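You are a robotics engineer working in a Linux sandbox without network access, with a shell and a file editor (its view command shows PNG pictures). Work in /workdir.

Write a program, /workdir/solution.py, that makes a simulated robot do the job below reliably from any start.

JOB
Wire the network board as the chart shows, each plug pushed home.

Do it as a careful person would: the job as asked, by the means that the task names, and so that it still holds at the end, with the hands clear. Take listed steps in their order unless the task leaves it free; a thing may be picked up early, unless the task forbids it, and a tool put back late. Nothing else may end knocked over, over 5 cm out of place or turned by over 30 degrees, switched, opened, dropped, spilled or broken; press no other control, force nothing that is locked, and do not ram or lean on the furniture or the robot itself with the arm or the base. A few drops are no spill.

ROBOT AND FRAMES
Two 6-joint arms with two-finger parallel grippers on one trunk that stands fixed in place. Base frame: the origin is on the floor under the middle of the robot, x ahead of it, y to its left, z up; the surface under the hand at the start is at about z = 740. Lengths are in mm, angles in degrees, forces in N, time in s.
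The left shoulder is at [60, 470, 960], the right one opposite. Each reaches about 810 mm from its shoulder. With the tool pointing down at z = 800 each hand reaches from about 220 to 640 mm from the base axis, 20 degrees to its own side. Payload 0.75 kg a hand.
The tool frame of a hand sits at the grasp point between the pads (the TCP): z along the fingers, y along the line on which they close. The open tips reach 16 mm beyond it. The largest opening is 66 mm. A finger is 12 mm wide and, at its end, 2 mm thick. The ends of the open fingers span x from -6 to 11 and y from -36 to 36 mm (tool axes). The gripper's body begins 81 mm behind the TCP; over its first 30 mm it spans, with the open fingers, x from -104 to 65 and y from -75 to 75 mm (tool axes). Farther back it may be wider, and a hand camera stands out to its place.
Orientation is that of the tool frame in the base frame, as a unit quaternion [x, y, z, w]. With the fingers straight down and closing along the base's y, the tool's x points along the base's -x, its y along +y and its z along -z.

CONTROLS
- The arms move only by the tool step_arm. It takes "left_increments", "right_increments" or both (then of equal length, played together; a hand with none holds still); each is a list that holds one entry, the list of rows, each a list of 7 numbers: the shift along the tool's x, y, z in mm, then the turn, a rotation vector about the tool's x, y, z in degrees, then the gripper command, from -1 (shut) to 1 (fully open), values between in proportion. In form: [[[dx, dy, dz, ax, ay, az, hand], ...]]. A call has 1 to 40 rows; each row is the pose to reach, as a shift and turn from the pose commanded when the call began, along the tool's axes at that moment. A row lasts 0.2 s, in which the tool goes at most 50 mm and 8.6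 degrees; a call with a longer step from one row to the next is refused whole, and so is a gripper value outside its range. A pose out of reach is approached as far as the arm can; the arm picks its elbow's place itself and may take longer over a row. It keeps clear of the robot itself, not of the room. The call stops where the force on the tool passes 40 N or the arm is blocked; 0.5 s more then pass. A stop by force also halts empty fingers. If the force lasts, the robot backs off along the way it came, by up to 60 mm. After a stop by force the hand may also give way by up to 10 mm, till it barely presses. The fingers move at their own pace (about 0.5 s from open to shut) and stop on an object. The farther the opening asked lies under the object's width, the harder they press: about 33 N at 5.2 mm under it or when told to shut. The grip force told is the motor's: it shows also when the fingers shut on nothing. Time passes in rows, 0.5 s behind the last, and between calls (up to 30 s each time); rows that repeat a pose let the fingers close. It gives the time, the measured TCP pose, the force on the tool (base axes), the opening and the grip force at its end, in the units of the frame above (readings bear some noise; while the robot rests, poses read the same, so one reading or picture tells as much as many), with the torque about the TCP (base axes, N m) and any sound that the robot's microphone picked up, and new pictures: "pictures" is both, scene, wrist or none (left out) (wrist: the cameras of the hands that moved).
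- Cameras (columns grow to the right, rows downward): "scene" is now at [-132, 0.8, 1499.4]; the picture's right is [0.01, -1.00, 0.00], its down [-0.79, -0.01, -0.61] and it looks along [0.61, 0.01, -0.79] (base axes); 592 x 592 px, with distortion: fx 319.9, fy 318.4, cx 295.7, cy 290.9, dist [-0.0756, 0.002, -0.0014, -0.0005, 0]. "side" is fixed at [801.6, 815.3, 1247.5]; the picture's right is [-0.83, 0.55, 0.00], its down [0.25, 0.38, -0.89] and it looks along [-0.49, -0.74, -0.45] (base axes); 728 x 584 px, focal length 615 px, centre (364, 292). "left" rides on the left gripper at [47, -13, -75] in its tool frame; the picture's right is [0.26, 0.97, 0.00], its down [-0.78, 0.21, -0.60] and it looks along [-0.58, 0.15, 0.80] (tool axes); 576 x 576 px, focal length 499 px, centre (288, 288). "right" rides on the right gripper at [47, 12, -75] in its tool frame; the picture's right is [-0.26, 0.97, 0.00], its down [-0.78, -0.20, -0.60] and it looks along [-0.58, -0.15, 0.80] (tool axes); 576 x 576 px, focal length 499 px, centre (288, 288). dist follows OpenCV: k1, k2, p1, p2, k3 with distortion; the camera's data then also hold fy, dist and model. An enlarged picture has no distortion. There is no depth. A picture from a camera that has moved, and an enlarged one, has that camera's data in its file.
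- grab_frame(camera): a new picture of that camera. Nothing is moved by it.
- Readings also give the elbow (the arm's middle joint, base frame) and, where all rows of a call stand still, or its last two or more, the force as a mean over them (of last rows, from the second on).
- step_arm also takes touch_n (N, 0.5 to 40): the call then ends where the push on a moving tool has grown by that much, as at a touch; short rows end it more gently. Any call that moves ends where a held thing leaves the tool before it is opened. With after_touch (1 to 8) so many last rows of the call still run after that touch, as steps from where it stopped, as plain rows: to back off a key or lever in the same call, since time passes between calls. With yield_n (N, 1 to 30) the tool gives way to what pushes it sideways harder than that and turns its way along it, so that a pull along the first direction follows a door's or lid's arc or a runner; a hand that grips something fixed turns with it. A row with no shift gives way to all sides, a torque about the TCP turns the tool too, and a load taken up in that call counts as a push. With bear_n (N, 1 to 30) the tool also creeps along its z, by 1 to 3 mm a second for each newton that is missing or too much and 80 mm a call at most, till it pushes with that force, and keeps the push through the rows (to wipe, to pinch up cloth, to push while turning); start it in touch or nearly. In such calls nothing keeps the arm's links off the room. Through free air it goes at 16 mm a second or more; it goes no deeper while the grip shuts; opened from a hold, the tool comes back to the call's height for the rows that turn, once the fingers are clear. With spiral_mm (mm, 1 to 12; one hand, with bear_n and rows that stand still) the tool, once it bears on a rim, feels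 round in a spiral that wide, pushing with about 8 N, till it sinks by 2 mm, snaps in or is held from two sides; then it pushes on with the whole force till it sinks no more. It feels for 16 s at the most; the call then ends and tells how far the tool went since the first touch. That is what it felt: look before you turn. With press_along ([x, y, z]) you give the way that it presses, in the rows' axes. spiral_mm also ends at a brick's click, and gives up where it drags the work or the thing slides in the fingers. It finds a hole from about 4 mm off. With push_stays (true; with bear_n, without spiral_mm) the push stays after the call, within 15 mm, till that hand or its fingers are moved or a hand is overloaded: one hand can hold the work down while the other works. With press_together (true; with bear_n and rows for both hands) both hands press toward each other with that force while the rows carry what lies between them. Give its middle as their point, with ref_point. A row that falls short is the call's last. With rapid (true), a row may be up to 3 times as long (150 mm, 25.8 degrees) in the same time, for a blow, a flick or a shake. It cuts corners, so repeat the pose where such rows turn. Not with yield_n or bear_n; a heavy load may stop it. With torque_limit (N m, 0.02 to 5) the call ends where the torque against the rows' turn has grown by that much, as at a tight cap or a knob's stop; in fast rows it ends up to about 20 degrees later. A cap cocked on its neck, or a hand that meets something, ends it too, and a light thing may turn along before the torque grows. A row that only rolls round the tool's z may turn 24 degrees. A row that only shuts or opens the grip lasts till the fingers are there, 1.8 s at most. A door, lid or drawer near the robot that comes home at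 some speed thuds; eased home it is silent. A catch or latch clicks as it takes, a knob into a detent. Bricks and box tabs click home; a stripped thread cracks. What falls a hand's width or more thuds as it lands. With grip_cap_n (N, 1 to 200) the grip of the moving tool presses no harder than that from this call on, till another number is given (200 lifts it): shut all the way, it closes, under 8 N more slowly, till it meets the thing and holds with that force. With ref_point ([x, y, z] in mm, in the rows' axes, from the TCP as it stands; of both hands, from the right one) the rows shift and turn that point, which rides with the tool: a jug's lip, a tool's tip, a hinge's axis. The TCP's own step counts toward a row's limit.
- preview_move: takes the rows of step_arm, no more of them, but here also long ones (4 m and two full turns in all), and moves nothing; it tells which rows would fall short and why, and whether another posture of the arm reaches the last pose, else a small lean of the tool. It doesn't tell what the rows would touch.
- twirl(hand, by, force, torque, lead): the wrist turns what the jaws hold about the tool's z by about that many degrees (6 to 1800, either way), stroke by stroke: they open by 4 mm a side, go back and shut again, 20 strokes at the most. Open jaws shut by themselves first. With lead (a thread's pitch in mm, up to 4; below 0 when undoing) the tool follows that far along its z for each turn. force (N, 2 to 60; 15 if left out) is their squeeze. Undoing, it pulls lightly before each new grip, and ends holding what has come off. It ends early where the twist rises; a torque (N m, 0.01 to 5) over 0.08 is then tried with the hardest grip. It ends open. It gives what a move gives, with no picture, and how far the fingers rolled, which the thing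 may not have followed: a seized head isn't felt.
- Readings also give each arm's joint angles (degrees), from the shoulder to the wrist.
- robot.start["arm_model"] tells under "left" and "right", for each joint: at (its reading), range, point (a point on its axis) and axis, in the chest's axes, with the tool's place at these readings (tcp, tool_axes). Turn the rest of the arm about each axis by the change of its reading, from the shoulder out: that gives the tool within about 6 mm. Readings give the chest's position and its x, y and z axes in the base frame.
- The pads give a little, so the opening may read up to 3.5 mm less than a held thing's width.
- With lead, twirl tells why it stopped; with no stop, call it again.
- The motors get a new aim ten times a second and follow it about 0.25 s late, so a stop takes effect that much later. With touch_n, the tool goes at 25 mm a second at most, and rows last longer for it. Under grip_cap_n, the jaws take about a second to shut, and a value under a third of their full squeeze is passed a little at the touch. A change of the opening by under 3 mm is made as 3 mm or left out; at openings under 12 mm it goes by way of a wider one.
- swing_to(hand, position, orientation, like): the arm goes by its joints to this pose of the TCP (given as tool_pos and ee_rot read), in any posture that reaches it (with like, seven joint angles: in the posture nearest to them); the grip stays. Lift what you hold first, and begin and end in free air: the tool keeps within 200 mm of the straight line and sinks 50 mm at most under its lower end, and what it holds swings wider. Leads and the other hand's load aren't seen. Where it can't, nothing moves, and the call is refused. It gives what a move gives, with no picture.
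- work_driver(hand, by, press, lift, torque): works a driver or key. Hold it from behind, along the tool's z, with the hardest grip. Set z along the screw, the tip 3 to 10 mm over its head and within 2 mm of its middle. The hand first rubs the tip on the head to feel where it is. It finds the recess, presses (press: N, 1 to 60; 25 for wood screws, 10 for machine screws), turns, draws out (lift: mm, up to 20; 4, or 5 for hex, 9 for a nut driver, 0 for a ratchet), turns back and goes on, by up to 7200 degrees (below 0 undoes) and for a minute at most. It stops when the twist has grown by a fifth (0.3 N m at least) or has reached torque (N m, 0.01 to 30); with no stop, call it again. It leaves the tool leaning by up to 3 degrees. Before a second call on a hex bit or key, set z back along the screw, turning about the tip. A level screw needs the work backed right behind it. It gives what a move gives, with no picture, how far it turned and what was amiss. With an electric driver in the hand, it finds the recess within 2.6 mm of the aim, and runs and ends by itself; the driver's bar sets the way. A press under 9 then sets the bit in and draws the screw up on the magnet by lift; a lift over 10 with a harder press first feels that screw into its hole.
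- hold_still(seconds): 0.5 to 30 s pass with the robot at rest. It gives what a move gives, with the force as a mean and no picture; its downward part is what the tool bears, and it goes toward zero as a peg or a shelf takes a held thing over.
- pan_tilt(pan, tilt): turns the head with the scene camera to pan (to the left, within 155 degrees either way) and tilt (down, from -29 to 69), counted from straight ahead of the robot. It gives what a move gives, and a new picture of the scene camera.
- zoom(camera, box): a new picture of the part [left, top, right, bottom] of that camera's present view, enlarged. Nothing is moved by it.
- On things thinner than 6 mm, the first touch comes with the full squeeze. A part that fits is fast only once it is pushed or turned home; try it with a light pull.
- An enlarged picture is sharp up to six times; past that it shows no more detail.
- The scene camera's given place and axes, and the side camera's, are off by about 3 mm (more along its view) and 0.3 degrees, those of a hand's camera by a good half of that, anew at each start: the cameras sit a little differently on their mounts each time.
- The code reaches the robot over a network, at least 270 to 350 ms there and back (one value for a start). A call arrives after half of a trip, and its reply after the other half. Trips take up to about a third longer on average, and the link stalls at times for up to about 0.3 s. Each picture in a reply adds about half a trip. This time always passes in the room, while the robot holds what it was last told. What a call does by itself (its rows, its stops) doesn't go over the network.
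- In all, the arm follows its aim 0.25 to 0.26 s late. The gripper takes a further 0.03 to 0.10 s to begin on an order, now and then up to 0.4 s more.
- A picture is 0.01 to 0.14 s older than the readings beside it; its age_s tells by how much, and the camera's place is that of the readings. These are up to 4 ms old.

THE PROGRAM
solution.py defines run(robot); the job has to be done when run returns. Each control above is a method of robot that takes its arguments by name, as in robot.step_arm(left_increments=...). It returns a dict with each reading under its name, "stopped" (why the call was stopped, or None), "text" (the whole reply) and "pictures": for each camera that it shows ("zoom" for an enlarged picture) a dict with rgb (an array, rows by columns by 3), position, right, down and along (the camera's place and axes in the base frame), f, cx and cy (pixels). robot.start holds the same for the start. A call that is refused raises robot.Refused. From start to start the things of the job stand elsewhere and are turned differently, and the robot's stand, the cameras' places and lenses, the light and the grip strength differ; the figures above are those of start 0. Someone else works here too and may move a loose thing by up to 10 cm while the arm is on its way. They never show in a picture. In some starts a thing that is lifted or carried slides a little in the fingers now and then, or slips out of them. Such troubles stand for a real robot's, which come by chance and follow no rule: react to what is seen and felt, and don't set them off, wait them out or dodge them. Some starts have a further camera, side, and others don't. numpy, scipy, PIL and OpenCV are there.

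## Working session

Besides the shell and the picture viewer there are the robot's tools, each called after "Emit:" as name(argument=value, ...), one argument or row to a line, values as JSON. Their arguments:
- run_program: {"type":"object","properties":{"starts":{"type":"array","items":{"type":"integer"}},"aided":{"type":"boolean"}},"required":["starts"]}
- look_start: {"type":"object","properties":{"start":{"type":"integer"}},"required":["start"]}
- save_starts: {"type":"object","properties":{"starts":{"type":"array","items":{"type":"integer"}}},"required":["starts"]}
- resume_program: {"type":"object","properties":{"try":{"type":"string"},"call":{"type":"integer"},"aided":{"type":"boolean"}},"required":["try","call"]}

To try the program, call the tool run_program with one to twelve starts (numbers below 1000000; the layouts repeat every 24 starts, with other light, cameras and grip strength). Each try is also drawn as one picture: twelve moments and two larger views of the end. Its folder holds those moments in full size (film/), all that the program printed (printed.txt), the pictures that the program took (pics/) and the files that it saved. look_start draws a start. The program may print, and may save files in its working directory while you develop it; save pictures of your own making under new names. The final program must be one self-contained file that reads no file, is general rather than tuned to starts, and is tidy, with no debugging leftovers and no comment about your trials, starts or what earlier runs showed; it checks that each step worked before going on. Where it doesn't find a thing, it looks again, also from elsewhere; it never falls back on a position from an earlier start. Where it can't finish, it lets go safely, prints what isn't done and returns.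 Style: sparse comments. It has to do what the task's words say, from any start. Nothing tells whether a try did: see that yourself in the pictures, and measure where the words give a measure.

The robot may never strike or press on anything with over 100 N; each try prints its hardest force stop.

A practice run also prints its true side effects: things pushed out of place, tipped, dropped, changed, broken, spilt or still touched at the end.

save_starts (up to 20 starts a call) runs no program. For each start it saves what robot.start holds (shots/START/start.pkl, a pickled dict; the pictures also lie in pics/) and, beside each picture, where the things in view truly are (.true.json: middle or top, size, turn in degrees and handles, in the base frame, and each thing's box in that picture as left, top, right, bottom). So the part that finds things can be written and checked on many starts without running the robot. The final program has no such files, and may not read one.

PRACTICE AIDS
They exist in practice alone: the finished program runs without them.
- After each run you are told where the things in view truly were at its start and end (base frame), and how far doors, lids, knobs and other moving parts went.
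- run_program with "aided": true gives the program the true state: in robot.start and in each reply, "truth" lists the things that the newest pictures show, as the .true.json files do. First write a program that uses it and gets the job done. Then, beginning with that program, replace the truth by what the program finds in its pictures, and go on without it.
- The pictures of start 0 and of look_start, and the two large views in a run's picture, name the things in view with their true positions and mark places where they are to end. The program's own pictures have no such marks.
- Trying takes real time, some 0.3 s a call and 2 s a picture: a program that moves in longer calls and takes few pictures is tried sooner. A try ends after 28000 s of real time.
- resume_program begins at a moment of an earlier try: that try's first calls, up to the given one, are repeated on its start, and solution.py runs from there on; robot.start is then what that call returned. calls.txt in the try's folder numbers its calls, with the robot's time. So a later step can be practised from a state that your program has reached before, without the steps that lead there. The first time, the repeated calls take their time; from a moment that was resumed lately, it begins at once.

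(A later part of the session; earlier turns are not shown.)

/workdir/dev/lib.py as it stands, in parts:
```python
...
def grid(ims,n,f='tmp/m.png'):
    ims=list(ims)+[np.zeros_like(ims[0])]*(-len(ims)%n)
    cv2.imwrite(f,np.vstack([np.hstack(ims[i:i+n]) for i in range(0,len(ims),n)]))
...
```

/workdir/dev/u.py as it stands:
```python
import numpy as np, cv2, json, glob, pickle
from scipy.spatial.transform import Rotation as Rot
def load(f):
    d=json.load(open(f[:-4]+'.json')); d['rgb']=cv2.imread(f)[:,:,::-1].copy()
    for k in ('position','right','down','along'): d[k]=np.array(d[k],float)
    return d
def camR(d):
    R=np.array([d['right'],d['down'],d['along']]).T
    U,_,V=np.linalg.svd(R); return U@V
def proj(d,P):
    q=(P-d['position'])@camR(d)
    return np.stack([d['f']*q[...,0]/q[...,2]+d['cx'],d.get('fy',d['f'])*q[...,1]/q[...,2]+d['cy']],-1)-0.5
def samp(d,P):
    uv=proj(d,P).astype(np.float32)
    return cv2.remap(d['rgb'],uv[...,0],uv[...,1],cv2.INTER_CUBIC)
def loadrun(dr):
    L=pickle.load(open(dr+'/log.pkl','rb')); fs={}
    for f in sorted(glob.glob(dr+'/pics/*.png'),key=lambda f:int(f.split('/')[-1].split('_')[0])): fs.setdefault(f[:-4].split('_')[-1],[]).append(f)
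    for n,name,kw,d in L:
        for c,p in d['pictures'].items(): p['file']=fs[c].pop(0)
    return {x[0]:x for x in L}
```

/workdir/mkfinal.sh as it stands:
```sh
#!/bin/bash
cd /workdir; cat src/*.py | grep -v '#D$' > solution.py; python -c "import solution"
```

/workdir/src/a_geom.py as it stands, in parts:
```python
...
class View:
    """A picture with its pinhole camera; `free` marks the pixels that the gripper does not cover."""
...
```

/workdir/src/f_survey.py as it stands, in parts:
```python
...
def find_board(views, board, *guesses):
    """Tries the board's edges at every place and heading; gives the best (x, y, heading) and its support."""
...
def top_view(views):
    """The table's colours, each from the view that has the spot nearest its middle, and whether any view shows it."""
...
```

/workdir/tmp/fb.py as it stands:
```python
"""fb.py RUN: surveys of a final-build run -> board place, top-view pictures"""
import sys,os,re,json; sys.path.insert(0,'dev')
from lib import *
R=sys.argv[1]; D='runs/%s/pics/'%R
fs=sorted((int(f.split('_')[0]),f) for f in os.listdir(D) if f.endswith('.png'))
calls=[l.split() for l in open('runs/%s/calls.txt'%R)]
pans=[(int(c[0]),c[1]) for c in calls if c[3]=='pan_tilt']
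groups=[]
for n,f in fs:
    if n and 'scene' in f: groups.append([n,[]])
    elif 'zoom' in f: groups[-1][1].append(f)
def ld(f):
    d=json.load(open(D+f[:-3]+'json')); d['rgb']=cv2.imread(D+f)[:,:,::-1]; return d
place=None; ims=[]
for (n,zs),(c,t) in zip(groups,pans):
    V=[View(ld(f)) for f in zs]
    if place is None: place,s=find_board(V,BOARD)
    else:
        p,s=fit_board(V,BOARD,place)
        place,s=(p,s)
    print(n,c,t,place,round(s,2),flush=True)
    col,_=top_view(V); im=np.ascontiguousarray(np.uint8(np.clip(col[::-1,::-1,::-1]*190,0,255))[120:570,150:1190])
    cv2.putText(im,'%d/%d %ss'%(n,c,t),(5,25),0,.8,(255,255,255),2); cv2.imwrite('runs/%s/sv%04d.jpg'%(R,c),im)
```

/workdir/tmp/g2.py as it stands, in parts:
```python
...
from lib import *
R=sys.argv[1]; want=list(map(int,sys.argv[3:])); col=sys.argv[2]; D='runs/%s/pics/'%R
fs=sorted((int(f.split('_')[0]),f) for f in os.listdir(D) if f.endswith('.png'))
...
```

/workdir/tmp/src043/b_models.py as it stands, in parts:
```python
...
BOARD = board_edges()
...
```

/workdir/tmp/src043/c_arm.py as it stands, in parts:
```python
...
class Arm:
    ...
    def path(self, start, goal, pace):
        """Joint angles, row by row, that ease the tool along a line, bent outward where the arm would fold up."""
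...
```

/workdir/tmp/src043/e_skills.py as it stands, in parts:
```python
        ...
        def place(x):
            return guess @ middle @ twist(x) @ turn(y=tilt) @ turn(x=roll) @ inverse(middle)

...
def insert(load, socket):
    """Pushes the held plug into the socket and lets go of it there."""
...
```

```bash
cd /workdir && sleep 420; grep -A1 DIFF tmp/rp32.txt | cut -c1-130 | tail -n +37; python - <<'EOF'
import re
last=None
for l in open('tmp/rq32.txt'):
    p=l.split(' ',2)
    # show only lines where a pair is weak or new after the first surveys
    leads=[x.split() for x in p[2].split(' | ')]
    if int(p[1])>120 and any(len(x)==4 and int(x[1][1:])<=20 for x in leads): print(l,end='')
EOF
tail -1 tmp/rq32.txt
```

```text
237 851 DIFF c7 t70 #10 444,-483 | c19 t0 #6 
      was bla c8 #10 444,-483,-50 | bla c23 #6 193,-140,135
240 962 DIFF c39 t70 #10 456,-468 | c29 t0 #6 
      was bla c40 #10 456,-468,-75 | bla c33 #6 220,-100,150
241 952 DIFF c5 t70 #10 443,-489 | c28 t0 #6 
      was bla c5 #10 443,-489,-10 | bla c66 #6 459,-495,-14
241 1049 DIFF c23 t30 #10 309,183 | c27 t0 #6 
      was bla c23 #10 309,183,70 | bla c27 #6 227,-93,180
266 1016 c13 t70 #10 438,-482 | c23 t20 #6 372,125
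269 987 c8 t70 #10 441,-496 | c3 t20 287,-85 246,-91
270 926 c4 t70 246,-153 286,-161 | c19 t70 #10 448,-487 | c21 t20 #3 362,-127
270 1113 c18 t70 #10 448,-487 | c26 t20 #6 233,-137
272 626 c3 t20 357,-144 319,-141 | c3 t70 278,-137 238,-134
272 928 c1 t70 279,-137 238,-134 | c21 t20 #7 300,150
272 1037 c66 t0 #6 439,-495
272 1042 c66 t0 #6 439,-495
272 1100 c22 t20 #6 346,100
273 962 c5 t70 #10 427,-504 | c19 t20 #6 353,85
277 762 c21 t20 #7 302,176 | c17 t70 #10 448,-499 | c18 t0 272,-183
277 938 c19 t70 #10 447,-497 | c27 t20 #6 290,152
280 333 c-7 t70 362,-148 321,-147 | c14 t60 #10 445,-487 | c20 t20 273,-114 234,-137
280 716 c12 t70 #10 445,-486 | c17 t20 322,154 352,-141 | c20 t0 273,-113
280 946 c14 t70 #10 445,-486 | c23 t20 #6 304,126
283 784 c18 t70 #10 461,-501 | c0 t70 292,-166 254,-158 | c17 t20 291,150 375,-147
283 835 c1 t70 251,-159 291,-165 | c18 t70 #10 461,-501 | c19 t20 #3 387,-178
285 174 c15 t20 268,-200 347,-301 | c22 t70 #10 447,-491
285 271 c7 t70 #10 447,-492 | c4 t30 349,-304 253,-199 | c27 t20 262,-259 261,-310
285 925 c11 t70 #10 444,-490 | c36 t20 #6 238,100
287 307 c-4 t70 282,-196 250,-220 | c26 t60 #10 424,-488 | c18 t20 325,-153 388,-152
287 539 c-4 t70 282,-196 250,-220 | c27 t70 #10 424,-488 | c10 t50 325,-153 388,-152
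```

```bash
cd /workdir && sleep 200; grep -A1 DIFF tmp/rp32.txt | cut -c1-130 | tail -n +45; pkill -f tmp/rq.py; pkill -f tmp/rp.py; ./mkfinal.sh && python tmp/lint.py; wc -l solution.py; grep -n "#D\|log(\|note(" solution.py | head; cp solution.py tmp/final044.py; rm -rf tmp/src044; cp -r src tmp/src044; diff tmp/final043.py solution.py
```

```text
247 920 DIFF c12 t70 #10 427,-503 | c12 t0 266,-94 | c21 t0 #3 
      was bla c18 #10 427,-503,-45 | bla c27 270,-96,100 229,-93,100 | bla c22 #3
247 945 DIFF c16 t70 #10 428,-504 | c22 t0 #3 | c12 t0 267,-97 
      was bla c19 #10 428,-504,-45 | bla c20 228,-93,100 269,-94,100 | bla c27 #3
247 1106 DIFF c13 t70 #10 427,-503 | c20 t0 #6 
      was bla c18 #10 427,-503,-45 | bla c30 #6 226,-93,95
unused top ['run']
View []; Edges []; Fit []; Shape []; Setback []; Snag []; Missing []; Arm []; Rig []; Load []; Press []; Chart []; Plug []; Trace []; Job []; 
unused attrs set()
find_board unused {'score'}
__init__ unused {'layer'}
undefined []
long []
1997 solution.py
194:    colour = np.log(cv2.GaussianBlur(view.rgb, (0, 0), blur) + 15)
1402:        return min(np.log(1 + moved), 3.5 if other.handled else np.inf)
9a10
> from scipy.optimize import linear_sum_assignment
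1327a1329
>         green_in_glare = np.minimum(green - red - 0.15, green - blue + 0.12)
1330c1332
<                        "green": ramp((green - np.maximum(red, blue)) / scale, 0.08, 0.18)}
---
>                        "green": ramp(np.maximum(green - np.maximum(red, blue), green_in_glare) / scale, 0.08, 0.18)}
1364c1366
<         layer = cv2.dilate(np.maximum(self.layers[plug.colour], self.covered(plug.colour)), np.ones((11, 11)))
---
>         layer = cv2.dilate(np.maximum(self.layers[plug.colour], self.covered(plug.colour)), np.ones((19, 19)))
1366c1368
<         return on_map(layer, behind).mean() > 0.5
---
>         return on_map(layer, behind).mean() > 0.7
1376c1378
<     `trust` grows with each survey that finds it with the same mate."""
---
>     `trust` grows with each survey that finds it with the same mate, and is nil while that mate is a guess."""
1381c1383
<         self.cable, self.trust = np.zeros((0, 2)), 20
---
>         self.cable, self.trust, self.handled = np.zeros((0, 2)), 0, False
1395,1398c1397,1402
<     def matches(self, other):
<         if self.socket is not None and self.socket == other.socket:
<             return True
<         return norm(self.middle - other.middle) < 10 and abs(wrap(self.yaw - other.yaw)) < 25
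---
>     def remoteness(self, other):
>         """How unlikely it is that the other plug has moved to this one's place; under 1 if it has hardly stirred."""
>         if other.socket is not None:
>             return 0 if self.socket == other.socket else np.inf
>         moved = (norm(self.middle - other.middle) / 10) ** 2 + (wrap(self.yaw - other.yaw) / 30) ** 2
>         return min(np.log(1 + moved), 3.5 if other.handled else np.inf)
1424c1428
<         scores[:, cKDTree(carry(pose, patch(range(-36, -3, 4), [0]))[:, :2]).query(spots)[0] < 9] = 0
---
>         scores[:, cKDTree(carry(pose, patch(range(-36, 9, 4), [0]))[:, :2]).query(spots)[0] < 9] = 0
1491,1493c1495,1509
< def recall(plugs, earlier):
<     """The earlier lead of each plug that has stayed in its place."""
<     return {plug: lead for plug in plugs for lead in earlier if any(map(plug.matches, lead))}
---
> def recall(plugs, earlier, count):
>     """The earlier lead of each plug, where the likeliest moves of all plugs leave little doubt.
>     A plug that was not seen then may turn up anywhere."""
>     places = [(old, lead) for lead in earlier + [[]] * (count - len(earlier)) for old in (lead + [None, None])[:2]]
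>     costs = np.array([[plug.remoteness(old) if old else 6 for old, _ in places] for plug in plugs])
>     costs = np.minimum(0, costs - [[13 * np.clip(plug.likeness, 0.4, 0.85) - 2.9] for plug in plugs])
>     best, known = linear_sum_assignment(costs), {}
>     for row, column in zip(*best):
>         (old, lead), without = places[column], costs.copy()
>         without[row, [other is lead for _, other in places]] = 0
>         if old and without[linear_sum_assignment(without)].sum() > costs[best].sum() + 1.5:
>             known[plugs[row]] = lead
>             if plugs[row].remoteness(old) > 1:
>                 lead[0].trust = min(lead[0].trust, 25)
>     return known
1496c1512
< def rate_leads(chart, plugs, ridge, earlier):
---
> def rate_leads(chart, plugs, ridge, known):
1498c1514
<     traces, known = {plug: Trace(chart, plug, ridge) for plug in plugs}, recall(plugs, earlier)
---
>     traces = {plug: Trace(chart, plug, ridge) for plug in plugs}
1512c1528
<             merit = 60 * (plug.likeness + other.likeness) + (6 if earlier else 15) * twins
---
>             merit = 60 * (plug.likeness + other.likeness) + (6 if known else 15) * twins
1537a1554,1556
>     earlier = [lead if lead[0].trust else lead[:1] for lead in earlier if lead[0].colour == colour
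>                and not any(end.socket == lead[0].socket for pair in finished for end in pair)]
>     known = recall(plugs, earlier, count) if plugs else {}
1539c1558
<         options = [option for option in rate_leads(chart, plugs, ridge, earlier) if option[0] < 0]
---
>         options = [option for option in rate_leads(chart, plugs, ridge, known) if option[0] < 0]
1547,1549c1566,1570
<         known = list(recall(lead, earlier).values())
<         if len(known) == 2 and known[0] is known[1]:
<             lead[0].trust = min(known[0][0].trust + 10, 70)
---
>         before = [known[plug] for plug in lead if plug in known]
>         if len(before) == 2 and before[0] is before[1]:
>             lead[0].trust = min(before[0][0].trust + 10, 70)
>         elif len(lead) == 2 and len(course):
>             lead[0].trust = 20
1944a1966,1967
>                 if step.plug:
>                     step.plug.handled = True
```

Emit:
run_program(
  starts=[288,289,291,292,295,298,299,300,303,305,306,310],
)

```text
start 288: the program ran to its end; ended at 2352 s after 1130 calls; force stops 0; side effects: none; picture: runs/044_start288/film.png
truly, at the start (base frame, mm): network board middle [573.0, 51.0, 815.0], turned -91.0 degrees; blue network lead middle [466.0, 281.0, 751.0]; network plug middle [435.0, 409.0, 747.0], turned 36.0 degrees; network plug middle [475.0, 414.0, 747.0], turned 30.0 degrees; yellow network lead middle [318.0, 265.0, 753.0]; network plug middle [348.0, 394.0, 747.0], turned 10.0 degrees; network plug middle [386.0, 380.0, 747.0], turned 1.0 degrees; green network lead middle [291.0, 258.0, 746.0]; network plug middle [242.0, 380.0, 748.0], turned 46.0 degrees; network plug middle [281.0, 391.0, 747.0], turned 49.0 degrees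; black power lead middle [337.0, -278.0, 743.0]; power plug middle [323.0, -148.0, 745.0], turned 0.0 degrees; power plug middle [363.0, -148.0, 745.0], turned 0.0 degrees; black power lead middle [227.0, -236.0, 742.0]; power plug middle [229.0, -105.0, 745.0], turned -7.0 degrees; power plug middle [269.0, -110.0, 745.0], turned -7.0 degrees
truly, at the end (base frame, mm): network board middle [573.0, 51.0, 815.0], turned -91.0 degrees; blue network lead middle [390.0, 235.0, 755.0]; network plug middle [496.0, 301.0, 774.0], turned -88.0 degrees; network plug middle [495.0, 229.0, 774.0], turned 88.0 degrees; yellow network lead middle [446.0, -5.0, 760.0]; network plug middle [492.0, -120.0, 774.0], turned 90.0 degrees; network plug middle [495.0, 146.0, 774.0], turned 92.0 degrees; green network lead middle [455.0, -66.0, 763.0]; network plug middle [494.0, 104.0, 774.0], turned 92.0 degrees; network plug middle [491.0, -236.0, 774.0], turned 87.0 degrees; black power lead middle [370.0, 87.0, 754.0]; power plug middle [493.0, 188.0, 774.0], turned -88.0 degrees; power plug middle [492.0, -8.0, 774.0], turned -88.0 degrees; black power lead middle [390.0, 189.0, 759.0]; power plug middle [495.0, 345.0, 774.0], turned -89.0 degrees; power plug middle [492.0, 34.0, 774.0], turned -83.0 degrees
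12 of 12 plugs are home

start 289: the program ran to its end; ended at 2288 s after 1114 calls; force stops 0; side effects: none; picture: runs/044_start289/film.png
truly, at the start (base frame, mm): network board middle [591.0, 61.0, 815.0], turned -91.0 degrees; blue network lead middle [404.0, 162.0, 745.0]; network plug middle [411.0, 292.0, 748.0], turned -99.0 degrees; network plug middle [435.0, 291.0, 747.0], turned 13.0 degrees; yellow network lead middle [372.0, 247.0, 749.0]; network plug middle [343.0, 377.0, 747.0], turned 34.0 degrees; network plug middle [383.0, 381.0, 747.0], turned -17.0 degrees; green network lead middle [330.0, 208.0, 754.0]; network plug middle [244.0, 309.0, 748.0], turned 117.0 degrees; network plug middle [278.0, 329.0, 747.0], turned 47.0 degrees; black power lead middle [337.0, -278.0, 743.0]; power plug middle [323.0, -148.0, 745.0], turned 0.0 degrees; power plug middle [363.0, -148.0, 745.0], turned 0.0 degrees; black power lead middle [258.0, -232.0, 743.0]; power plug middle [234.0, -104.0, 745.0], turned 4.0 degrees; power plug middle [274.0, -101.0, 745.0], turned 5.0 degrees
truly, at the end (base frame, mm): network board middle [592.0, 61.0, 815.0], turned -91.0 degrees; blue network lead middle [458.0, 203.0, 769.0]; network plug middle [518.0, 312.0, 774.0], turned -89.0 degrees; network plug middle [516.0, 239.0, 774.0], turned 91.0 degrees; yellow network lead middle [458.0, 14.0, 769.0]; network plug middle [514.0, 159.0, 774.0], turned 87.0 degrees; network plug middle [507.0, -108.0, 774.0], turned -93.0 degrees; green network lead middle [452.0, -38.0, 768.0]; network plug middle [513.0, 117.0, 773.0], turned 87.0 degrees; network plug middle [506.0, -225.0, 774.0], turned 86.0 degrees; black power lead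 middle [390.0, 100.0, 756.0]; power plug middle [514.0, 199.0, 774.0], turned -91.0 degrees; power plug middle [509.0, 3.0, 774.0], turned -84.0 degrees; black power lead middle [412.0, 195.0, 761.0]; power plug middle [517.0, 356.0, 774.0], turned -90.0 degrees; power plug middle [510.0, 45.0, 774.0], turned 110.0 degrees
12 of 12 plugs are home

start 291: the program ran to its end; ended at 2560 s after 1256 calls; force stops 0; side effects: none; picture: runs/044_start291/film.png
truly, at the start (base frame, mm): network board middle [576.0, 62.0, 815.0], turned -87.0 degrees; blue network lead middle [429.0, 270.0, 751.0]; network plug middle [417.0, 402.0, 747.0], turned 28.0 degrees; network plug middle [457.0, 401.0, 747.0], turned 23.0 degrees; yellow network lead middle [311.0, 151.0, 746.0]; network plug middle [326.0, 283.0, 747.0], turned -42.0 degrees; network plug middle [364.0, 274.0, 747.0], turned 4.0 degrees; green network lead middle [261.0, 199.0, 749.0]; network plug middle [243.0, 330.0, 748.0], turned 31.0 degrees; network plug middle [283.0, 331.0, 747.0], turned 24.0 degrees; black power lead middle [345.0, -278.0, 744.0]; power plug middle [324.0, -148.0, 745.0], turned 1.0 degrees; power plug middle [364.0, -148.0, 745.0], turned 1.0 degrees; black power lead middle [318.0, -334.0, 743.0]; power plug middle [249.0, -223.0, 745.0], turned 25.0 degrees; power plug middle [286.0, -206.0, 745.0], turned 25.0 degrees
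truly, at the end (base frame, mm): network board middle [583.0, 63.0, 815.0], turned -88.0 degrees; blue network lead middle [370.0, 268.0, 761.0]; network plug middle [498.0, 310.0, 774.0], turned -87.0 degrees; network plug middle [500.0, 238.0, 774.0], turned 91.0 degrees; yellow network lead middle [406.0, 29.0, 766.0]; network plug middle [509.0, -111.0, 774.0], turned 92.0 degrees; network plug middle [502.0, 155.0, 774.0], turned 94.0 degrees; green network lead middle [458.0, -69.0, 775.0]; network plug middle [503.0, 113.0, 774.0], turned 94.0 degrees; network plug middle [512.0, -228.0, 774.0], turned -90.0 degrees; black power lead middle [391.0, 124.0, 757.0]; power plug middle [499.0, 196.0, 774.0], turned -87.0 degrees; power plug middle [504.0, 1.0, 774.0], turned 87.0 degrees; black power lead middle [434.0, 174.0, 774.0]; power plug middle [493.0, 353.0, 774.0], turned 94.0 degrees; power plug middle [502.0, 43.0, 774.0], turned -90.0 degrees
12 of 12 plugs are home

start 292: the program ran to its end; ended at 2284 s after 1095 calls; force stops 0; side effects: none; picture: runs/044_start292/film.png
truly, at the start (base frame, mm): network board middle [584.0, -21.0, 815.0], turned -92.0 degrees; blue network lead middle [412.0, 175.0, 745.0]; network plug middle [392.0, 306.0, 747.0], turned -13.0 degrees; network plug middle [432.0, 306.0, 747.0], turned 22.0 degrees; yellow network lead middle [364.0, 257.0, 753.0]; network plug middle [333.0, 386.0, 747.0], turned 38.0 degrees; network plug middle [372.0, 391.0, 747.0], turned 17.0 degrees; green network lead middle [289.0, 228.0, 751.0]; network plug middle [246.0, 353.0, 748.0], turned 41.0 degrees; network plug middle [285.0, 361.0, 747.0], turned 33.0 degrees; black power lead middle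 [347.0, -276.0, 743.0]; power plug middle [324.0, -148.0, 745.0], turned 4.0 degrees; power plug middle [364.0, -145.0, 745.0], turned 4.0 degrees; black power lead middle [263.0, -236.0, 743.0]; power plug middle [245.0, -107.0, 745.0], turned 2.0 degrees; power plug middle [285.0, -106.0, 745.0], turned 2.0 degrees
truly, at the end (base frame, mm): network board middle [584.0, -21.0, 815.0], turned -92.0 degrees; blue network lead middle [386.0, 180.0, 755.0]; network plug middle [513.0, 231.0, 774.0], turned -91.0 degrees; network plug middle [510.0, 159.0, 774.0], turned 88.0 degrees; yellow network lead middle [391.0, -57.0, 758.0]; network plug middle [498.0, -190.0, 774.0], turned 85.0 degrees; network plug middle [508.0, 76.0, 774.0], turned 90.0 degrees; green network lead middle [439.0, -147.0, 760.0]; network plug middle [507.0, 34.0, 774.0], turned 90.0 degrees; network plug middle [493.0, -308.0, 774.0], turned 89.0 degrees; black power lead middle [383.0, 17.0, 756.0]; power plug middle [508.0, 117.0, 774.0], turned -90.0 degrees; power plug middle [501.0, -78.0, 774.0], turned -92.0 degrees; black power lead middle [405.0, 118.0, 762.0]; power plug middle [514.0, 274.0, 774.0], turned -91.0 degrees; power plug middle [502.0, -36.0, 774.0], turned -94.0 degrees
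12 of 12 plugs are home

start 295: the program ran to its end; ended at 2584 s after 1229 calls; force stops 0; side effects: none; picture: runs/044_start295/film.png
truly, at the start (base frame, mm): network board middle [580.0, -76.0, 815.0], turned -89.0 degrees; blue network lead middle [400.0, 241.0, 745.0]; network plug middle [404.0, 374.0, 747.0], turned -15.0 degrees; network plug middle [443.0, 367.0, 747.0], turned 9.0 degrees; yellow network lead middle [393.0, 120.0, 750.0]; network plug middle [331.0, 237.0, 748.0], turned 50.0 degrees; network plug middle [367.0, 251.0, 748.0], turned 21.0 degrees; green network lead middle [232.0, 184.0, 751.0]; network plug middle [252.0, 315.0, 747.0], turned 14.0 degrees; network plug middle [290.0, 304.0, 747.0], turned 7.0 degrees; black power lead middle [337.0, -328.0, 743.0]; power plug middle [323.0, -198.0, 745.0], turned 0.0 degrees; power plug middle [363.0, -198.0, 745.0], turned 0.0 degrees; black power lead middle [270.0, -224.0, 743.0]; power plug middle [233.0, -99.0, 745.0], turned 10.0 degrees; power plug middle [273.0, -92.0, 745.0], turned 10.0 degrees
truly, at the end (base frame, mm): network board middle [580.0, -76.0, 815.0], turned -89.0 degrees; blue network lead middle [373.0, 123.0, 764.0]; network plug middle [496.0, 172.0, 774.0], turned -88.0 degrees; network plug middle [498.0, 100.0, 774.0], turned 91.0 degrees; yellow network lead middle [444.0, -154.0, 766.0]; network plug middle [503.0, -249.0, 774.0], turned 89.0 degrees; network plug middle [499.0, 17.0, 774.0], turned 93.0 degrees; green network lead middle [415.0, -207.0, 759.0]; network plug middle [504.0, -366.0, 774.0], turned -92.0 degrees; network plug middle [500.0, -25.0, 774.0], turned 93.0 degrees; black power lead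 middle [377.0, -39.0, 754.0]; power plug middle [497.0, 59.0, 774.0], turned -63.0 degrees; power plug middle [500.0, -137.0, 774.0], turned -88.0 degrees; black power lead middle [397.0, 58.0, 765.0]; power plug middle [494.0, 215.0, 774.0], turned -91.0 degrees; power plug middle [499.0, -95.0, 774.0], turned -89.0 degrees
12 of 12 plugs are home

start 298: the program ran to its end; ended at 2486 s after 1178 calls; force stops 0; side effects: none; picture: runs/044_start298/film.png
truly, at the start (base frame, mm): network board middle [573.0, 54.0, 815.0], turned -94.0 degrees; blue network lead middle [448.0, 267.0, 751.0]; network plug middle [400.0, 390.0, 747.0], turned 44.0 degrees; network plug middle [438.0, 400.0, 747.0], turned 39.0 degrees; yellow network lead middle [348.0, 192.0, 750.0]; network plug middle [330.0, 324.0, 747.0], turned 28.0 degrees; network plug middle [370.0, 323.0, 747.0], turned 21.0 degrees; green network lead middle [247.0, 271.0, 751.0]; network plug middle [267.0, 402.0, 748.0], turned 14.0 degrees; network plug middle [305.0, 391.0, 747.0], turned 7.0 degrees; black power lead middle [333.0, -303.0, 744.0]; power plug middle [324.0, -173.0, 745.0], turned 0.0 degrees; power plug middle [363.0, -174.0, 745.0], turned -1.0 degrees; black power lead middle [337.0, -288.0, 743.0]; power plug middle [249.0, -192.0, 745.0], turned 37.0 degrees; power plug middle [281.0, -168.0, 745.0], turned 36.0 degrees
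truly, at the end (base frame, mm): network board middle [573.0, 54.0, 815.0], turned -94.0 degrees; blue network lead middle [384.0, 274.0, 763.0]; network plug middle [514.0, 309.0, 774.0], turned -94.0 degrees; network plug middle [507.0, 237.0, 774.0], turned 85.0 degrees; yellow network lead middle [445.0, 3.0, 776.0]; network plug middle [481.0, -111.0, 774.0], turned -95.0 degrees; network plug middle [501.0, 154.0, 774.0], turned 88.0 degrees; green network lead middle [441.0, -67.0, 761.0]; network plug middle [498.0, 112.0, 774.0], turned 88.0 degrees; network plug middle [471.0, -228.0, 774.0], turned 86.0 degrees; black power lead middle [376.0, 94.0, 753.0]; power plug middle [503.0, 196.0, 774.0], turned -93.0 degrees; power plug middle [487.0, 0.0, 774.0], turned -90.0 degrees; black power lead middle [412.0, 206.0, 765.0]; power plug middle [490.0, 42.0, 774.0], turned 85.0 degrees; power plug middle [515.0, 352.0, 774.0], turned 85.0 degrees
trying again: the fingers do not hold the plug's body
12 of 12 plugs are home

start 299: the program ran to its end; ended at 3178 s after 1599 calls; force stops 1, the hardest at 48 N; side effects: none; picture: runs/044_start299/film.png
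truly, at the start (base frame, mm): network board middle [575.0, -58.0, 815.0], turned -89.0 degrees; blue network lead middle [418.0, 209.0, 744.0]; network plug middle [452.0, 337.0, 747.0], turned -47.0 degrees; network plug middle [489.0, 322.0, 747.0], turned -3.0 degrees; yellow network lead middle [376.0, 212.0, 750.0]; network plug middle [349.0, 342.0, 747.0], turned 36.0 degrees; network plug middle [389.0, 345.0, 747.0], turned 10.0 degrees; green network lead middle [257.0, 209.0, 751.0]; network plug middle [246.0, 341.0, 747.0], turned 27.0 degrees; network plug middle [286.0, 339.0, 747.0], turned 20.0 degrees; black power lead middle [339.0, -327.0, 743.0]; power plug middle [324.0, -196.0, 745.0], turned 0.0 degrees; power plug middle [364.0, -196.0, 745.0], turned 0.0 degrees; black power lead middle [334.0, -344.0, 744.0]; power plug middle [251.0, -244.0, 745.0], turned 33.0 degrees; power plug middle [285.0, -222.0, 745.0], turned 33.0 degrees
truly, at the end (base frame, mm): network board middle [574.0, -58.0, 815.0], turned -89.0 degrees; blue network lead middle [361.0, 157.0, 766.0]; network plug middle [492.0, 118.0, 774.0], turned 91.0 degrees; network plug middle [490.0, 191.0, 774.0], turned 91.0 degrees; yellow network lead middle [380.0, -105.0, 758.0]; network plug middle [497.0, -230.0, 774.0], turned 88.0 degrees; network plug middle [492.0, 35.0, 774.0], turned 94.0 degrees; green network lead middle [429.0, -180.0, 762.0]; network plug middle [493.0, -7.0, 774.0], turned 94.0 degrees; network plug middle [500.0, -347.0, 774.0], turned 89.0 degrees; black power lead middle [393.0, 69.0, 765.0]; power plug middle [487.0, 234.0, 774.0], turned -88.0 degrees; power plug middle [494.0, -77.0, 774.0], turned -86.0 degrees; black power lead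 middle [388.0, 27.0, 761.0]; power plug middle [494.0, -119.0, 774.0], turned -87.0 degrees; black power lead middle [392.0, -212.0, 757.0]
trying again: the fingers do not hold the plug's body
trying again: the fingers do not hold the plug's body
trying again: stopped in row 5 (right hand): the force on the tool passed its limit at 48 N (the readings are from after the stop); the commanded pose is now the measured one
trying again: the fingers do not hold the plug's body
trying again: the fingers do not hold the plug's body
trying again: the fingers do not hold the plug's body
trying again: the fingers missed the cable
trying again: the lead has caught on something
trying again: the lead has caught on something
trying again: the lead has caught on something
trying again: the fingers missed the cable
12 of 12 plugs are home

start 300: the program ran to its end; ended at 2666 s after 1274 calls; force stops 0; side effects: none; picture: runs/044_start300/film.png
truly, at the start (base frame, mm): network board middle [522.0, -47.0, 815.0], turned -95.0 degrees; blue network lead middle [414.0, 222.0, 751.0]; network plug middle [395.0, 353.0, 747.0], turned 31.0 degrees; network plug middle [435.0, 354.0, 747.0], turned 27.0 degrees; yellow network lead middle [322.0, 222.0, 746.0]; network plug middle [286.0, 349.0, 747.0], turned 39.0 degrees; network plug middle [326.0, 355.0, 747.0], turned 25.0 degrees; green network lead middle [287.0, 166.0, 751.0]; network plug middle [206.0, 272.0, 748.0], turned 109.0 degrees; network plug middle [242.0, 290.0, 747.0], turned 40.0 degrees; black power lead middle [283.0, -328.0, 744.0]; power plug middle [267.0, -199.0, 745.0], turned 6.0 degrees; power plug middle [314.0, -198.0, 745.0], turned 1.0 degrees; black power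 lead middle [283.0, -242.0, 743.0]; power plug middle [197.0, -142.0, 745.0], turned 33.0 degrees; power plug middle [231.0, -120.0, 745.0], turned 34.0 degrees
truly, at the end (base frame, mm): network board middle [520.0, -47.0, 815.0], turned -95.0 degrees; blue network lead middle [356.0, 153.0, 755.0]; network plug middle [461.0, 209.0, 774.0], turned -93.0 degrees; network plug middle [455.0, 137.0, 774.0], turned 84.0 degrees; yellow network lead middle [327.0, -68.0, 755.0]; network plug middle [427.0, -211.0, 774.0], turned 85.0 degrees; network plug middle [448.0, 54.0, 774.0], turned 88.0 degrees; green network lead middle [369.0, -147.0, 764.0]; network plug middle [445.0, 12.0, 774.0], turned 86.0 degrees; network plug middle [418.0, -328.0, 774.0], turned 85.0 degrees; black power lead middle [321.0, 2.0, 754.0]; power plug middle [450.0, 95.0, 774.0], turned -89.0 degrees; power plug middle [434.0, -100.0, 774.0], turned -94.0 degrees; black power lead middle [352.0, 110.0, 761.0]; power plug middle [463.0, 252.0, 774.0], turned -93.0 degrees; power plug middle [438.0, -58.0, 774.0], turned 83.0 degrees
trying again: the lead has caught on something
12 of 12 plugs are home

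start 303: the program ran to its end; ended at 2415 s after 1173 calls; force stops 0; side effects: none; picture: runs/044_start303/film.png
truly, at the start (base frame, mm): network board middle [584.0, -40.0, 815.0], turned -92.0 degrees; blue network lead middle [388.0, 254.0, 745.0]; network plug middle [412.0, 384.0, 747.0], turned -44.0 degrees; network plug middle [450.0, 372.0, 747.0], turned 2.0 degrees; yellow network lead middle [342.0, 271.0, 746.0]; network plug middle [327.0, 403.0, 747.0], turned -25.0 degrees; network plug middle [367.0, 402.0, 747.0], turned 4.0 degrees; green network lead middle [297.0, 246.0, 750.0]; network plug middle [245.0, 368.0, 747.0], turned 44.0 degrees; network plug middle [283.0, 379.0, 747.0], turned 36.0 degrees; black power lead middle [335.0, -276.0, 743.0]; power plug middle [324.0, -146.0, 745.0], turned -2.0 degrees; power plug middle [364.0, -147.0, 745.0], turned -1.0 degrees; black power lead middle [243.0, -360.0, 743.0]; power plug middle [264.0, -231.0, 745.0], turned -15.0 degrees; power plug middle [302.0, -242.0, 745.0], turned -15.0 degrees
truly, at the end (base frame, mm): network board middle [584.0, -40.0, 815.0], turned -92.0 degrees; blue network lead middle [412.0, 151.0, 757.0]; network plug middle [514.0, 212.0, 774.0], turned 90.0 degrees; network plug middle [512.0, 140.0, 774.0], turned 89.0 degrees; yellow network lead middle [425.0, -27.0, 764.0]; network plug middle [498.0, -208.0, 774.0], turned 85.0 degrees; network plug middle [509.0, 58.0, 774.0], turned 88.0 degrees; green network lead middle [441.0, -163.0, 775.0]; network plug middle [506.0, 15.0, 774.0], turned 90.0 degrees; network plug middle [493.0, -325.0, 774.0], turned -94.0 degrees; black power lead middle [382.0, 1.0, 760.0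]; power plug middle [508.0, 99.0, 774.0], turned -91.0 degrees; power plug middle [501.0, -97.0, 774.0], turned -92.0 degrees; black power lead middle [404.0, 100.0, 765.0]; power plug middle [513.0, 256.0, 774.0], turned -92.0 degrees; power plug middle [502.0, -55.0, 774.0], turned -93.0 degrees
12 of 12 plugs are home

start 305: the program ran to its end; ended at 2285 s after 1099 calls; force stops 0; side effects: none; picture: runs/044_start305/film.png
truly, at the start (base frame, mm): network board middle [584.0, -7.0, 815.0], turned -94.0 degrees; blue network lead middle [432.0, 281.0, 751.0]; network plug middle [447.0, 412.0, 747.0], turned 16.0 degrees; network plug middle [486.0, 403.0, 747.0], turned 11.0 degrees; yellow network lead middle [335.0, 272.0, 747.0]; network plug middle [340.0, 404.0, 748.0], turned 20.0 degrees; network plug middle [379.0, 397.0, 747.0], turned 8.0 degrees; green network lead middle [290.0, 270.0, 755.0]; network plug middle [258.0, 398.0, 747.0], turned 37.0 degrees; network plug middle [298.0, 403.0, 747.0], turned 15.0 degrees; black power lead middle [346.0, -278.0, 744.0]; power plug middle [324.0, -148.0, 745.0], turned 0.0 degrees; power plug middle [364.0, -148.0, 745.0], turned 1.0 degrees; black power lead middle [266.0, -237.0, 743.0]; power plug middle [253.0, -108.0, 745.0], turned 0.0 degrees; power plug middle [293.0, -107.0, 745.0], turned 0.0 degrees
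truly, at the end (base frame, mm): network board middle [584.0, -7.0, 815.0], turned -94.0 degrees; blue network lead middle [392.0, 219.0, 760.0]; network plug middle [521.0, 248.0, 774.0], turned -92.0 degrees; network plug middle [515.0, 175.0, 774.0], turned 86.0 degrees; yellow network lead middle [389.0, -29.0, 760.0]; network plug middle [494.0, -173.0, 774.0], turned 86.0 degrees; network plug middle [511.0, 92.0, 774.0], turned 89.0 degrees; green network lead middle [435.0, -116.0, 763.0]; network plug middle [508.0, 51.0, 774.0], turned 89.0 degrees; network plug middle [487.0, -289.0, 774.0], turned 84.0 degrees; black power lead middle [384.0, 38.0, 755.0]; power plug middle [512.0, 134.0, 774.0], turned -90.0 degrees; power plug middle [500.0, -61.0, 774.0], turned -76.0 degrees; black power lead middle [408.0, 140.0, 761.0]; power plug middle [522.0, 291.0, 774.0], turned -94.0 degrees; black power lead middle [377.0, -167.0, 756.0]
12 of 12 plugs are home

start 306: the program ran to its end; ended at 2954 s after 1423 calls; force stops 0; side effects: none; picture: runs/044_start306/film.png
truly, at the start (base frame, mm): network board middle [587.0, 27.0, 815.0], turned -90.0 degrees; blue network lead middle [400.0, 294.0, 745.0]; network plug middle [435.0, 422.0, 747.0], turned -41.0 degrees; network plug middle [472.0, 405.0, 747.0], turned 1.0 degrees; yellow network lead middle [336.0, 247.0, 747.0]; network plug middle [330.0, 379.0, 748.0], turned 25.0 degrees; network plug middle [370.0, 376.0, 747.0], turned 13.0 degrees; green network lead middle [292.0, 242.0, 754.0]; network plug middle [250.0, 368.0, 747.0], turned 42.0 degrees; network plug middle [289.0, 375.0, 747.0], turned 22.0 degrees; black power lead middle [340.0, -278.0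, 743.0]; power plug middle [324.0, -148.0, 745.0], turned 1.0 degrees; power plug middle [364.0, -148.0, 745.0], turned 1.0 degrees; black power lead middle [285.0, -252.0, 743.0]; power plug middle [249.0, -127.0, 745.0], turned 11.0 degrees; power plug middle [289.0, -120.0, 745.0], turned 12.0 degrees
truly, at the end (base frame, mm): network board middle [587.0, 27.0, 815.0], turned -90.0 degrees; blue network lead middle [437.0, 195.0, 753.0]; network plug middle [507.0, 277.0, 774.0], turned 90.0 degrees; network plug middle [508.0, 204.0, 774.0], turned 89.0 degrees; yellow network lead middle [466.0, 1.0, 759.0]; network plug middle [509.0, -145.0, 774.0], turned -91.0 degrees; network plug middle [508.0, 121.0, 774.0], turned 92.0 degrees; green network lead middle [469.0, -91.0, 768.0]; network plug middle [508.0, 79.0, 774.0], turned -88.0 degrees; network plug middle [509.0, -262.0, 774.0], turned 89.0 degrees; black power lead middle [395.0, 30.0, 759.0]; power plug middle [506.0, 162.0, 774.0], turned -90.0 degrees; power plug middle [507.0, -33.0, 775.0], turned -120.0 degrees; black power lead middle [419.0, 151.0, 756.0]; power plug middle [505.0, 319.0, 774.0], turned -89.0 degrees; power plug middle [506.0, 9.0, 774.0], turned -92.0 degrees
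trying again: a pose was out of reach
trying again: a pose was out of reach
trying again: the other hand missed the plug's nose
trying again: the lead has caught on something
12 of 12 plugs are home

start 310: the program ran to its end; ended at 2428 s after 1231 calls; force stops 0; side effects: none; picture: runs/044_start310/film.png
truly, at the start (base frame, mm): network board middle [631.0, 67.0, 815.0], turned -92.0 degrees; blue network lead middle [462.0, 277.0, 744.0]; network plug middle [478.0, 409.0, 747.0], turned 10.0 degrees; network plug middle [517.0, 398.0, 747.0], turned 5.0 degrees; yellow network lead middle [379.0, 281.0, 749.0]; network plug middle [389.0, 414.0, 747.0], turned -19.0 degrees; network plug middle [428.0, 405.0, 747.0], turned 9.0 degrees; green network lead middle [371.0, 245.0, 756.0]; network plug middle [305.0, 359.0, 747.0], turned 50.0 degrees; network plug middle [342.0, 375.0, 748.0], turned 78.0 degrees; black power lead middle [387.0, -278.0, 743.0]; power plug middle [373.0, -148.0, 745.0], turned 0.0 degrees; power plug middle [413.0, -148.0, 745.0], turned 0.0 degrees; black power lead middle [358.0, -137.0, 743.0]; power plug middle [304.0, -18.0, 745.0], turned 19.0 degrees; power plug middle [342.0, -5.0, 745.0], turned 19.0 degrees
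truly, at the end (base frame, mm): network board middle [631.0, 67.0, 815.0], turned -92.0 degrees; blue network lead middle [431.0, 283.0, 753.0]; network plug middle [562.0, 320.0, 774.0], turned -91.0 degrees; network plug middle [559.0, 247.0, 774.0], turned 88.0 degrees; yellow network lead middle [475.0, -15.0, 761.0]; network plug middle [544.0, -102.0, 774.0], turned 90.0 degrees; network plug middle [555.0, 165.0, 774.0], turned 88.0 degrees; green network lead middle [479.0, -58.0, 760.0]; network plug middle [553.0, 123.0, 774.0], turned 90.0 degrees; network plug middle [540.0, -219.0, 774.0], turned 88.0 degrees; black power lead middle [430.0, 114.0, 755.0]; power plug middle [556.0, 206.0, 774.0], turned -90.0 degrees; power plug middle [547.0, 10.0, 774.0], turned 87.0 degrees; black power lead middle [453.0, 205.0, 762.0]; power plug middle [562.0, 363.0, 774.0], turned -92.0 degrees; power plug middle [549.0, 53.0, 774.0], turned -94.0 degrees
trying again: the lead has caught on something
12 of 12 plugs are home
```

```bash
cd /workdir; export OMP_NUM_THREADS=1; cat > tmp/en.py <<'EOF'
"""en.py PREFIX: last survey of each try as one sheet"""
import sys,os,json; sys.path.insert(0,'dev')
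from lib import *
ims=[]
for R in sorted(r for r in os.listdir('runs') if r.startswith(sys.argv[1])):
    D='runs/%s/pics/'%R
    fs=sorted((int(f.split('_')[0]),f) for f in os.listdir(D) if f.endswith('.png')); groups=[]
    for n,f in fs:
        if n and 'scene' in f: groups.append([])
        elif 'zoom' in f: groups[-1].append(f)
    def ld(f):
        d=json.load(open(D+f[:-3]+'json')); d['rgb']=cv2.imread(D+f)[:,:,::-1]; return View(d)
    V=[ld(f) for f in groups[-1]]; place,s=find_board(V,BOARD); col,_=top_view(V)
    im=np.uint8(np.clip(col[:,:,::-1]*190,0,255)); y0=int(place[1])+650; x0=int(place[0])-100
    im=np.ascontiguousarray(im[max(0,x0-220):max(0,x0-220)+310,y0-340:y0+340][::-1,::-1]); im=cv2.resize(im,(612,279),interpolation=cv2.INTER_AREA); cv2.putText(im,R[-3:],(5,270),0,.7,(0,0,255),2); ims.append(im)
grid(ims,3)
EOF
python tmp/en.py 044_
```

```text
(no output)
```

View /workdir/tmp/m.png

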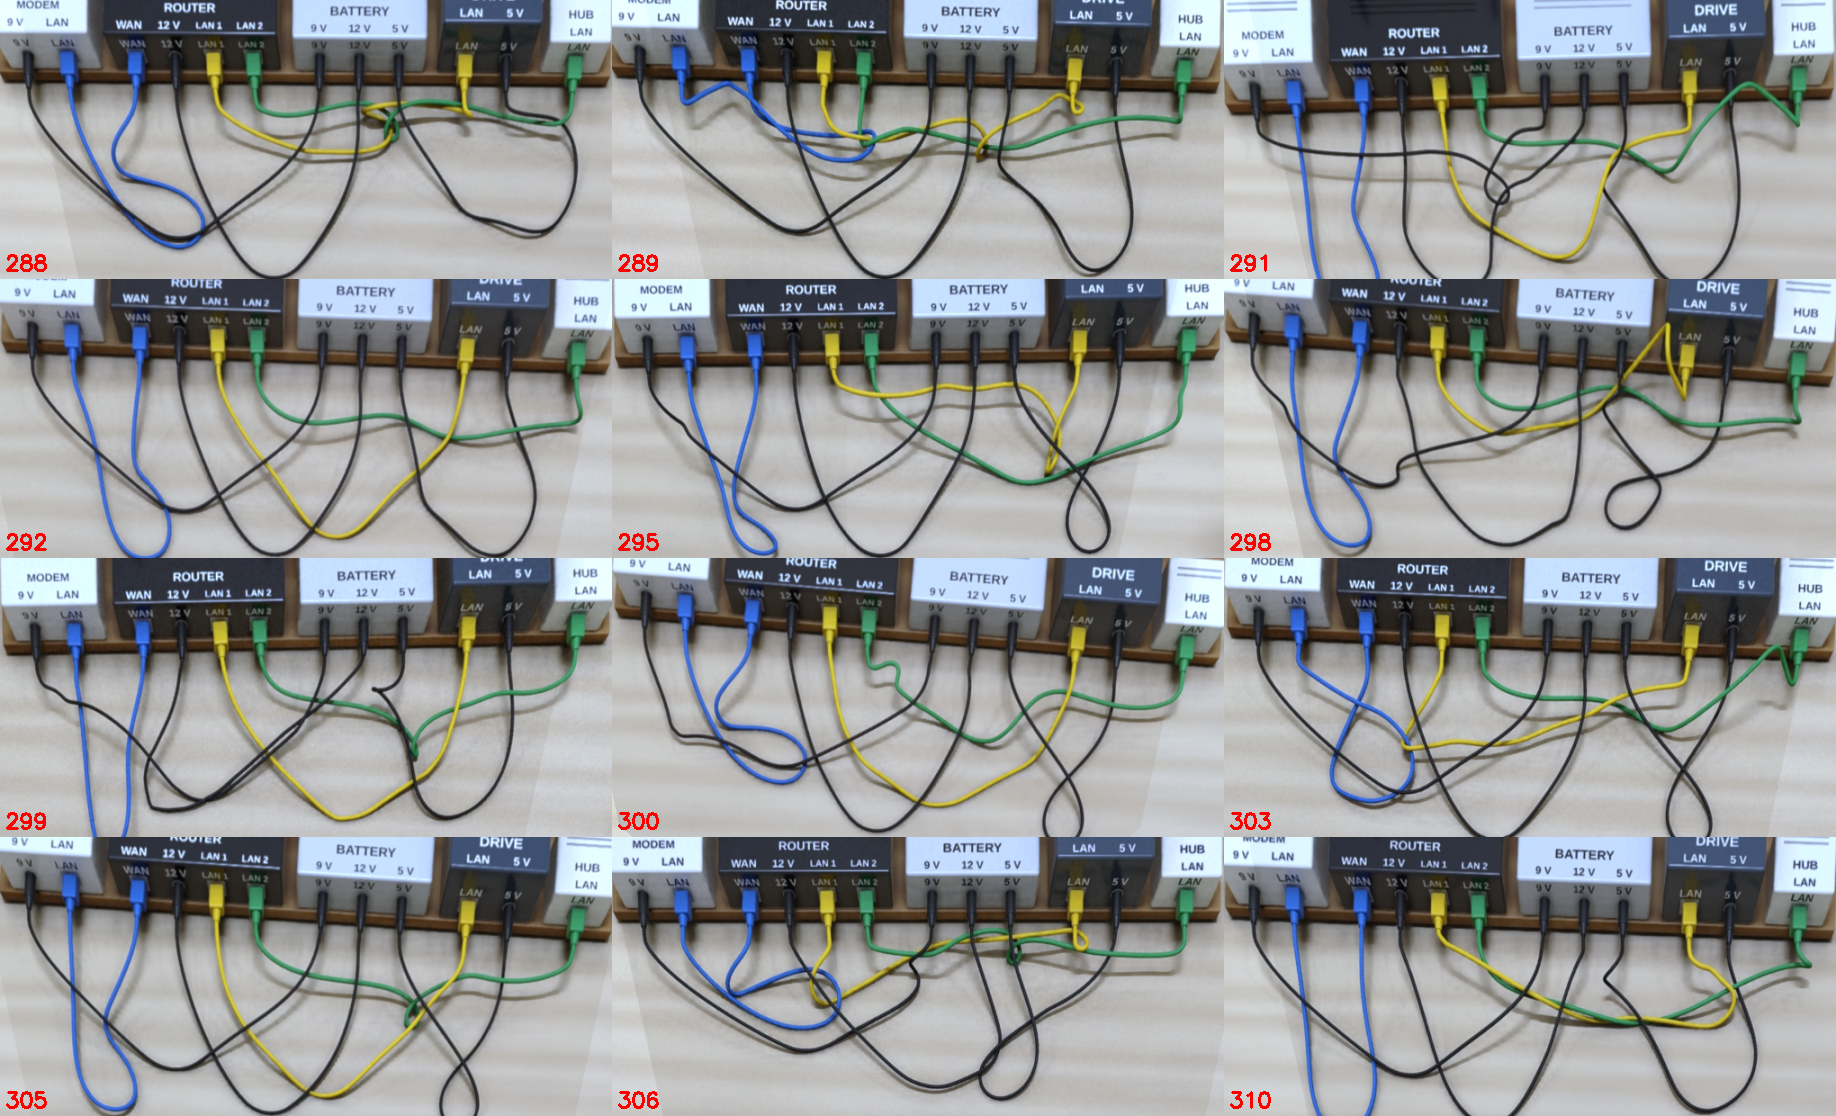

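```bash
cd /workdir && export OMP_NUM_THREADS=1; python tmp/fb.py 044_start299 | awk '{printf "%s:%s/%s ",$1,$2,$3}'
```

```text
4:3/10.5 67:52/141.1 121:98/258.0 230:198/458.6 280:245/543.5 341:303/668.6 441:399/856.5 487:444/938.3 548:503/1062.9 647:599/1251.8 683:635/1318.4 778:728/1504.3 835:784/1619.5 866:815/1680.0 890:839/1728.3 912:861/1774.0 917:866/1784.0 978:926/1903.8 1038:985/2024.2 1070:1017/2072.8 1075:1022/2081.4 1088:1035/2125.2 1141:1088/2228.9 1168:1115/2278.6 1226:1173/2395.2 1262:1209/2449.2 1280:1227/2490.3 1324:1270/2569.8 1372:1318/2641.6 1413:1359/2705.6 1458:1404/2804.9 1471:1417/2841.0 1508:1454/2906.7 1542:1488/2966.8 1590:1536/3066.9 1648:1594/3175.9 
```

```bash
cd /workdir && cat > tmp/mm.py <<'EOF'
"""mm.py RUN x0 x1 cols calls..."""
import cv2,sys,numpy as np
R=sys.argv[1]; x0,x1,n=map(int,sys.argv[2:5]); ims=[]
for c in map(int,sys.argv[5:]):
    im=cv2.resize(cv2.imread('runs/%s/sv%04d.jpg'%(R,c))[:420,x0:x1],None,fx=.75,fy=.75,interpolation=cv2.INTER_AREA); cv2.putText(im,R[-3:]+' %d'%c,(5,im.shape[0]-8),0,.6,(0,255,255),2); ims.append(im)
ims+=[ims[0]*0]*(-len(ims)%n)
cv2.imwrite('tmp/m.png',np.vstack([np.hstack(ims[i:i+n]) for i in range(0,len(ims),n)]))
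EOF
python tmp/mm.py 044_start299 280 1040 3 599 728 784 815 839 866 985 1035 1088 1115 1173 1227 1270 1359 1454
```

```text
(no output)
```

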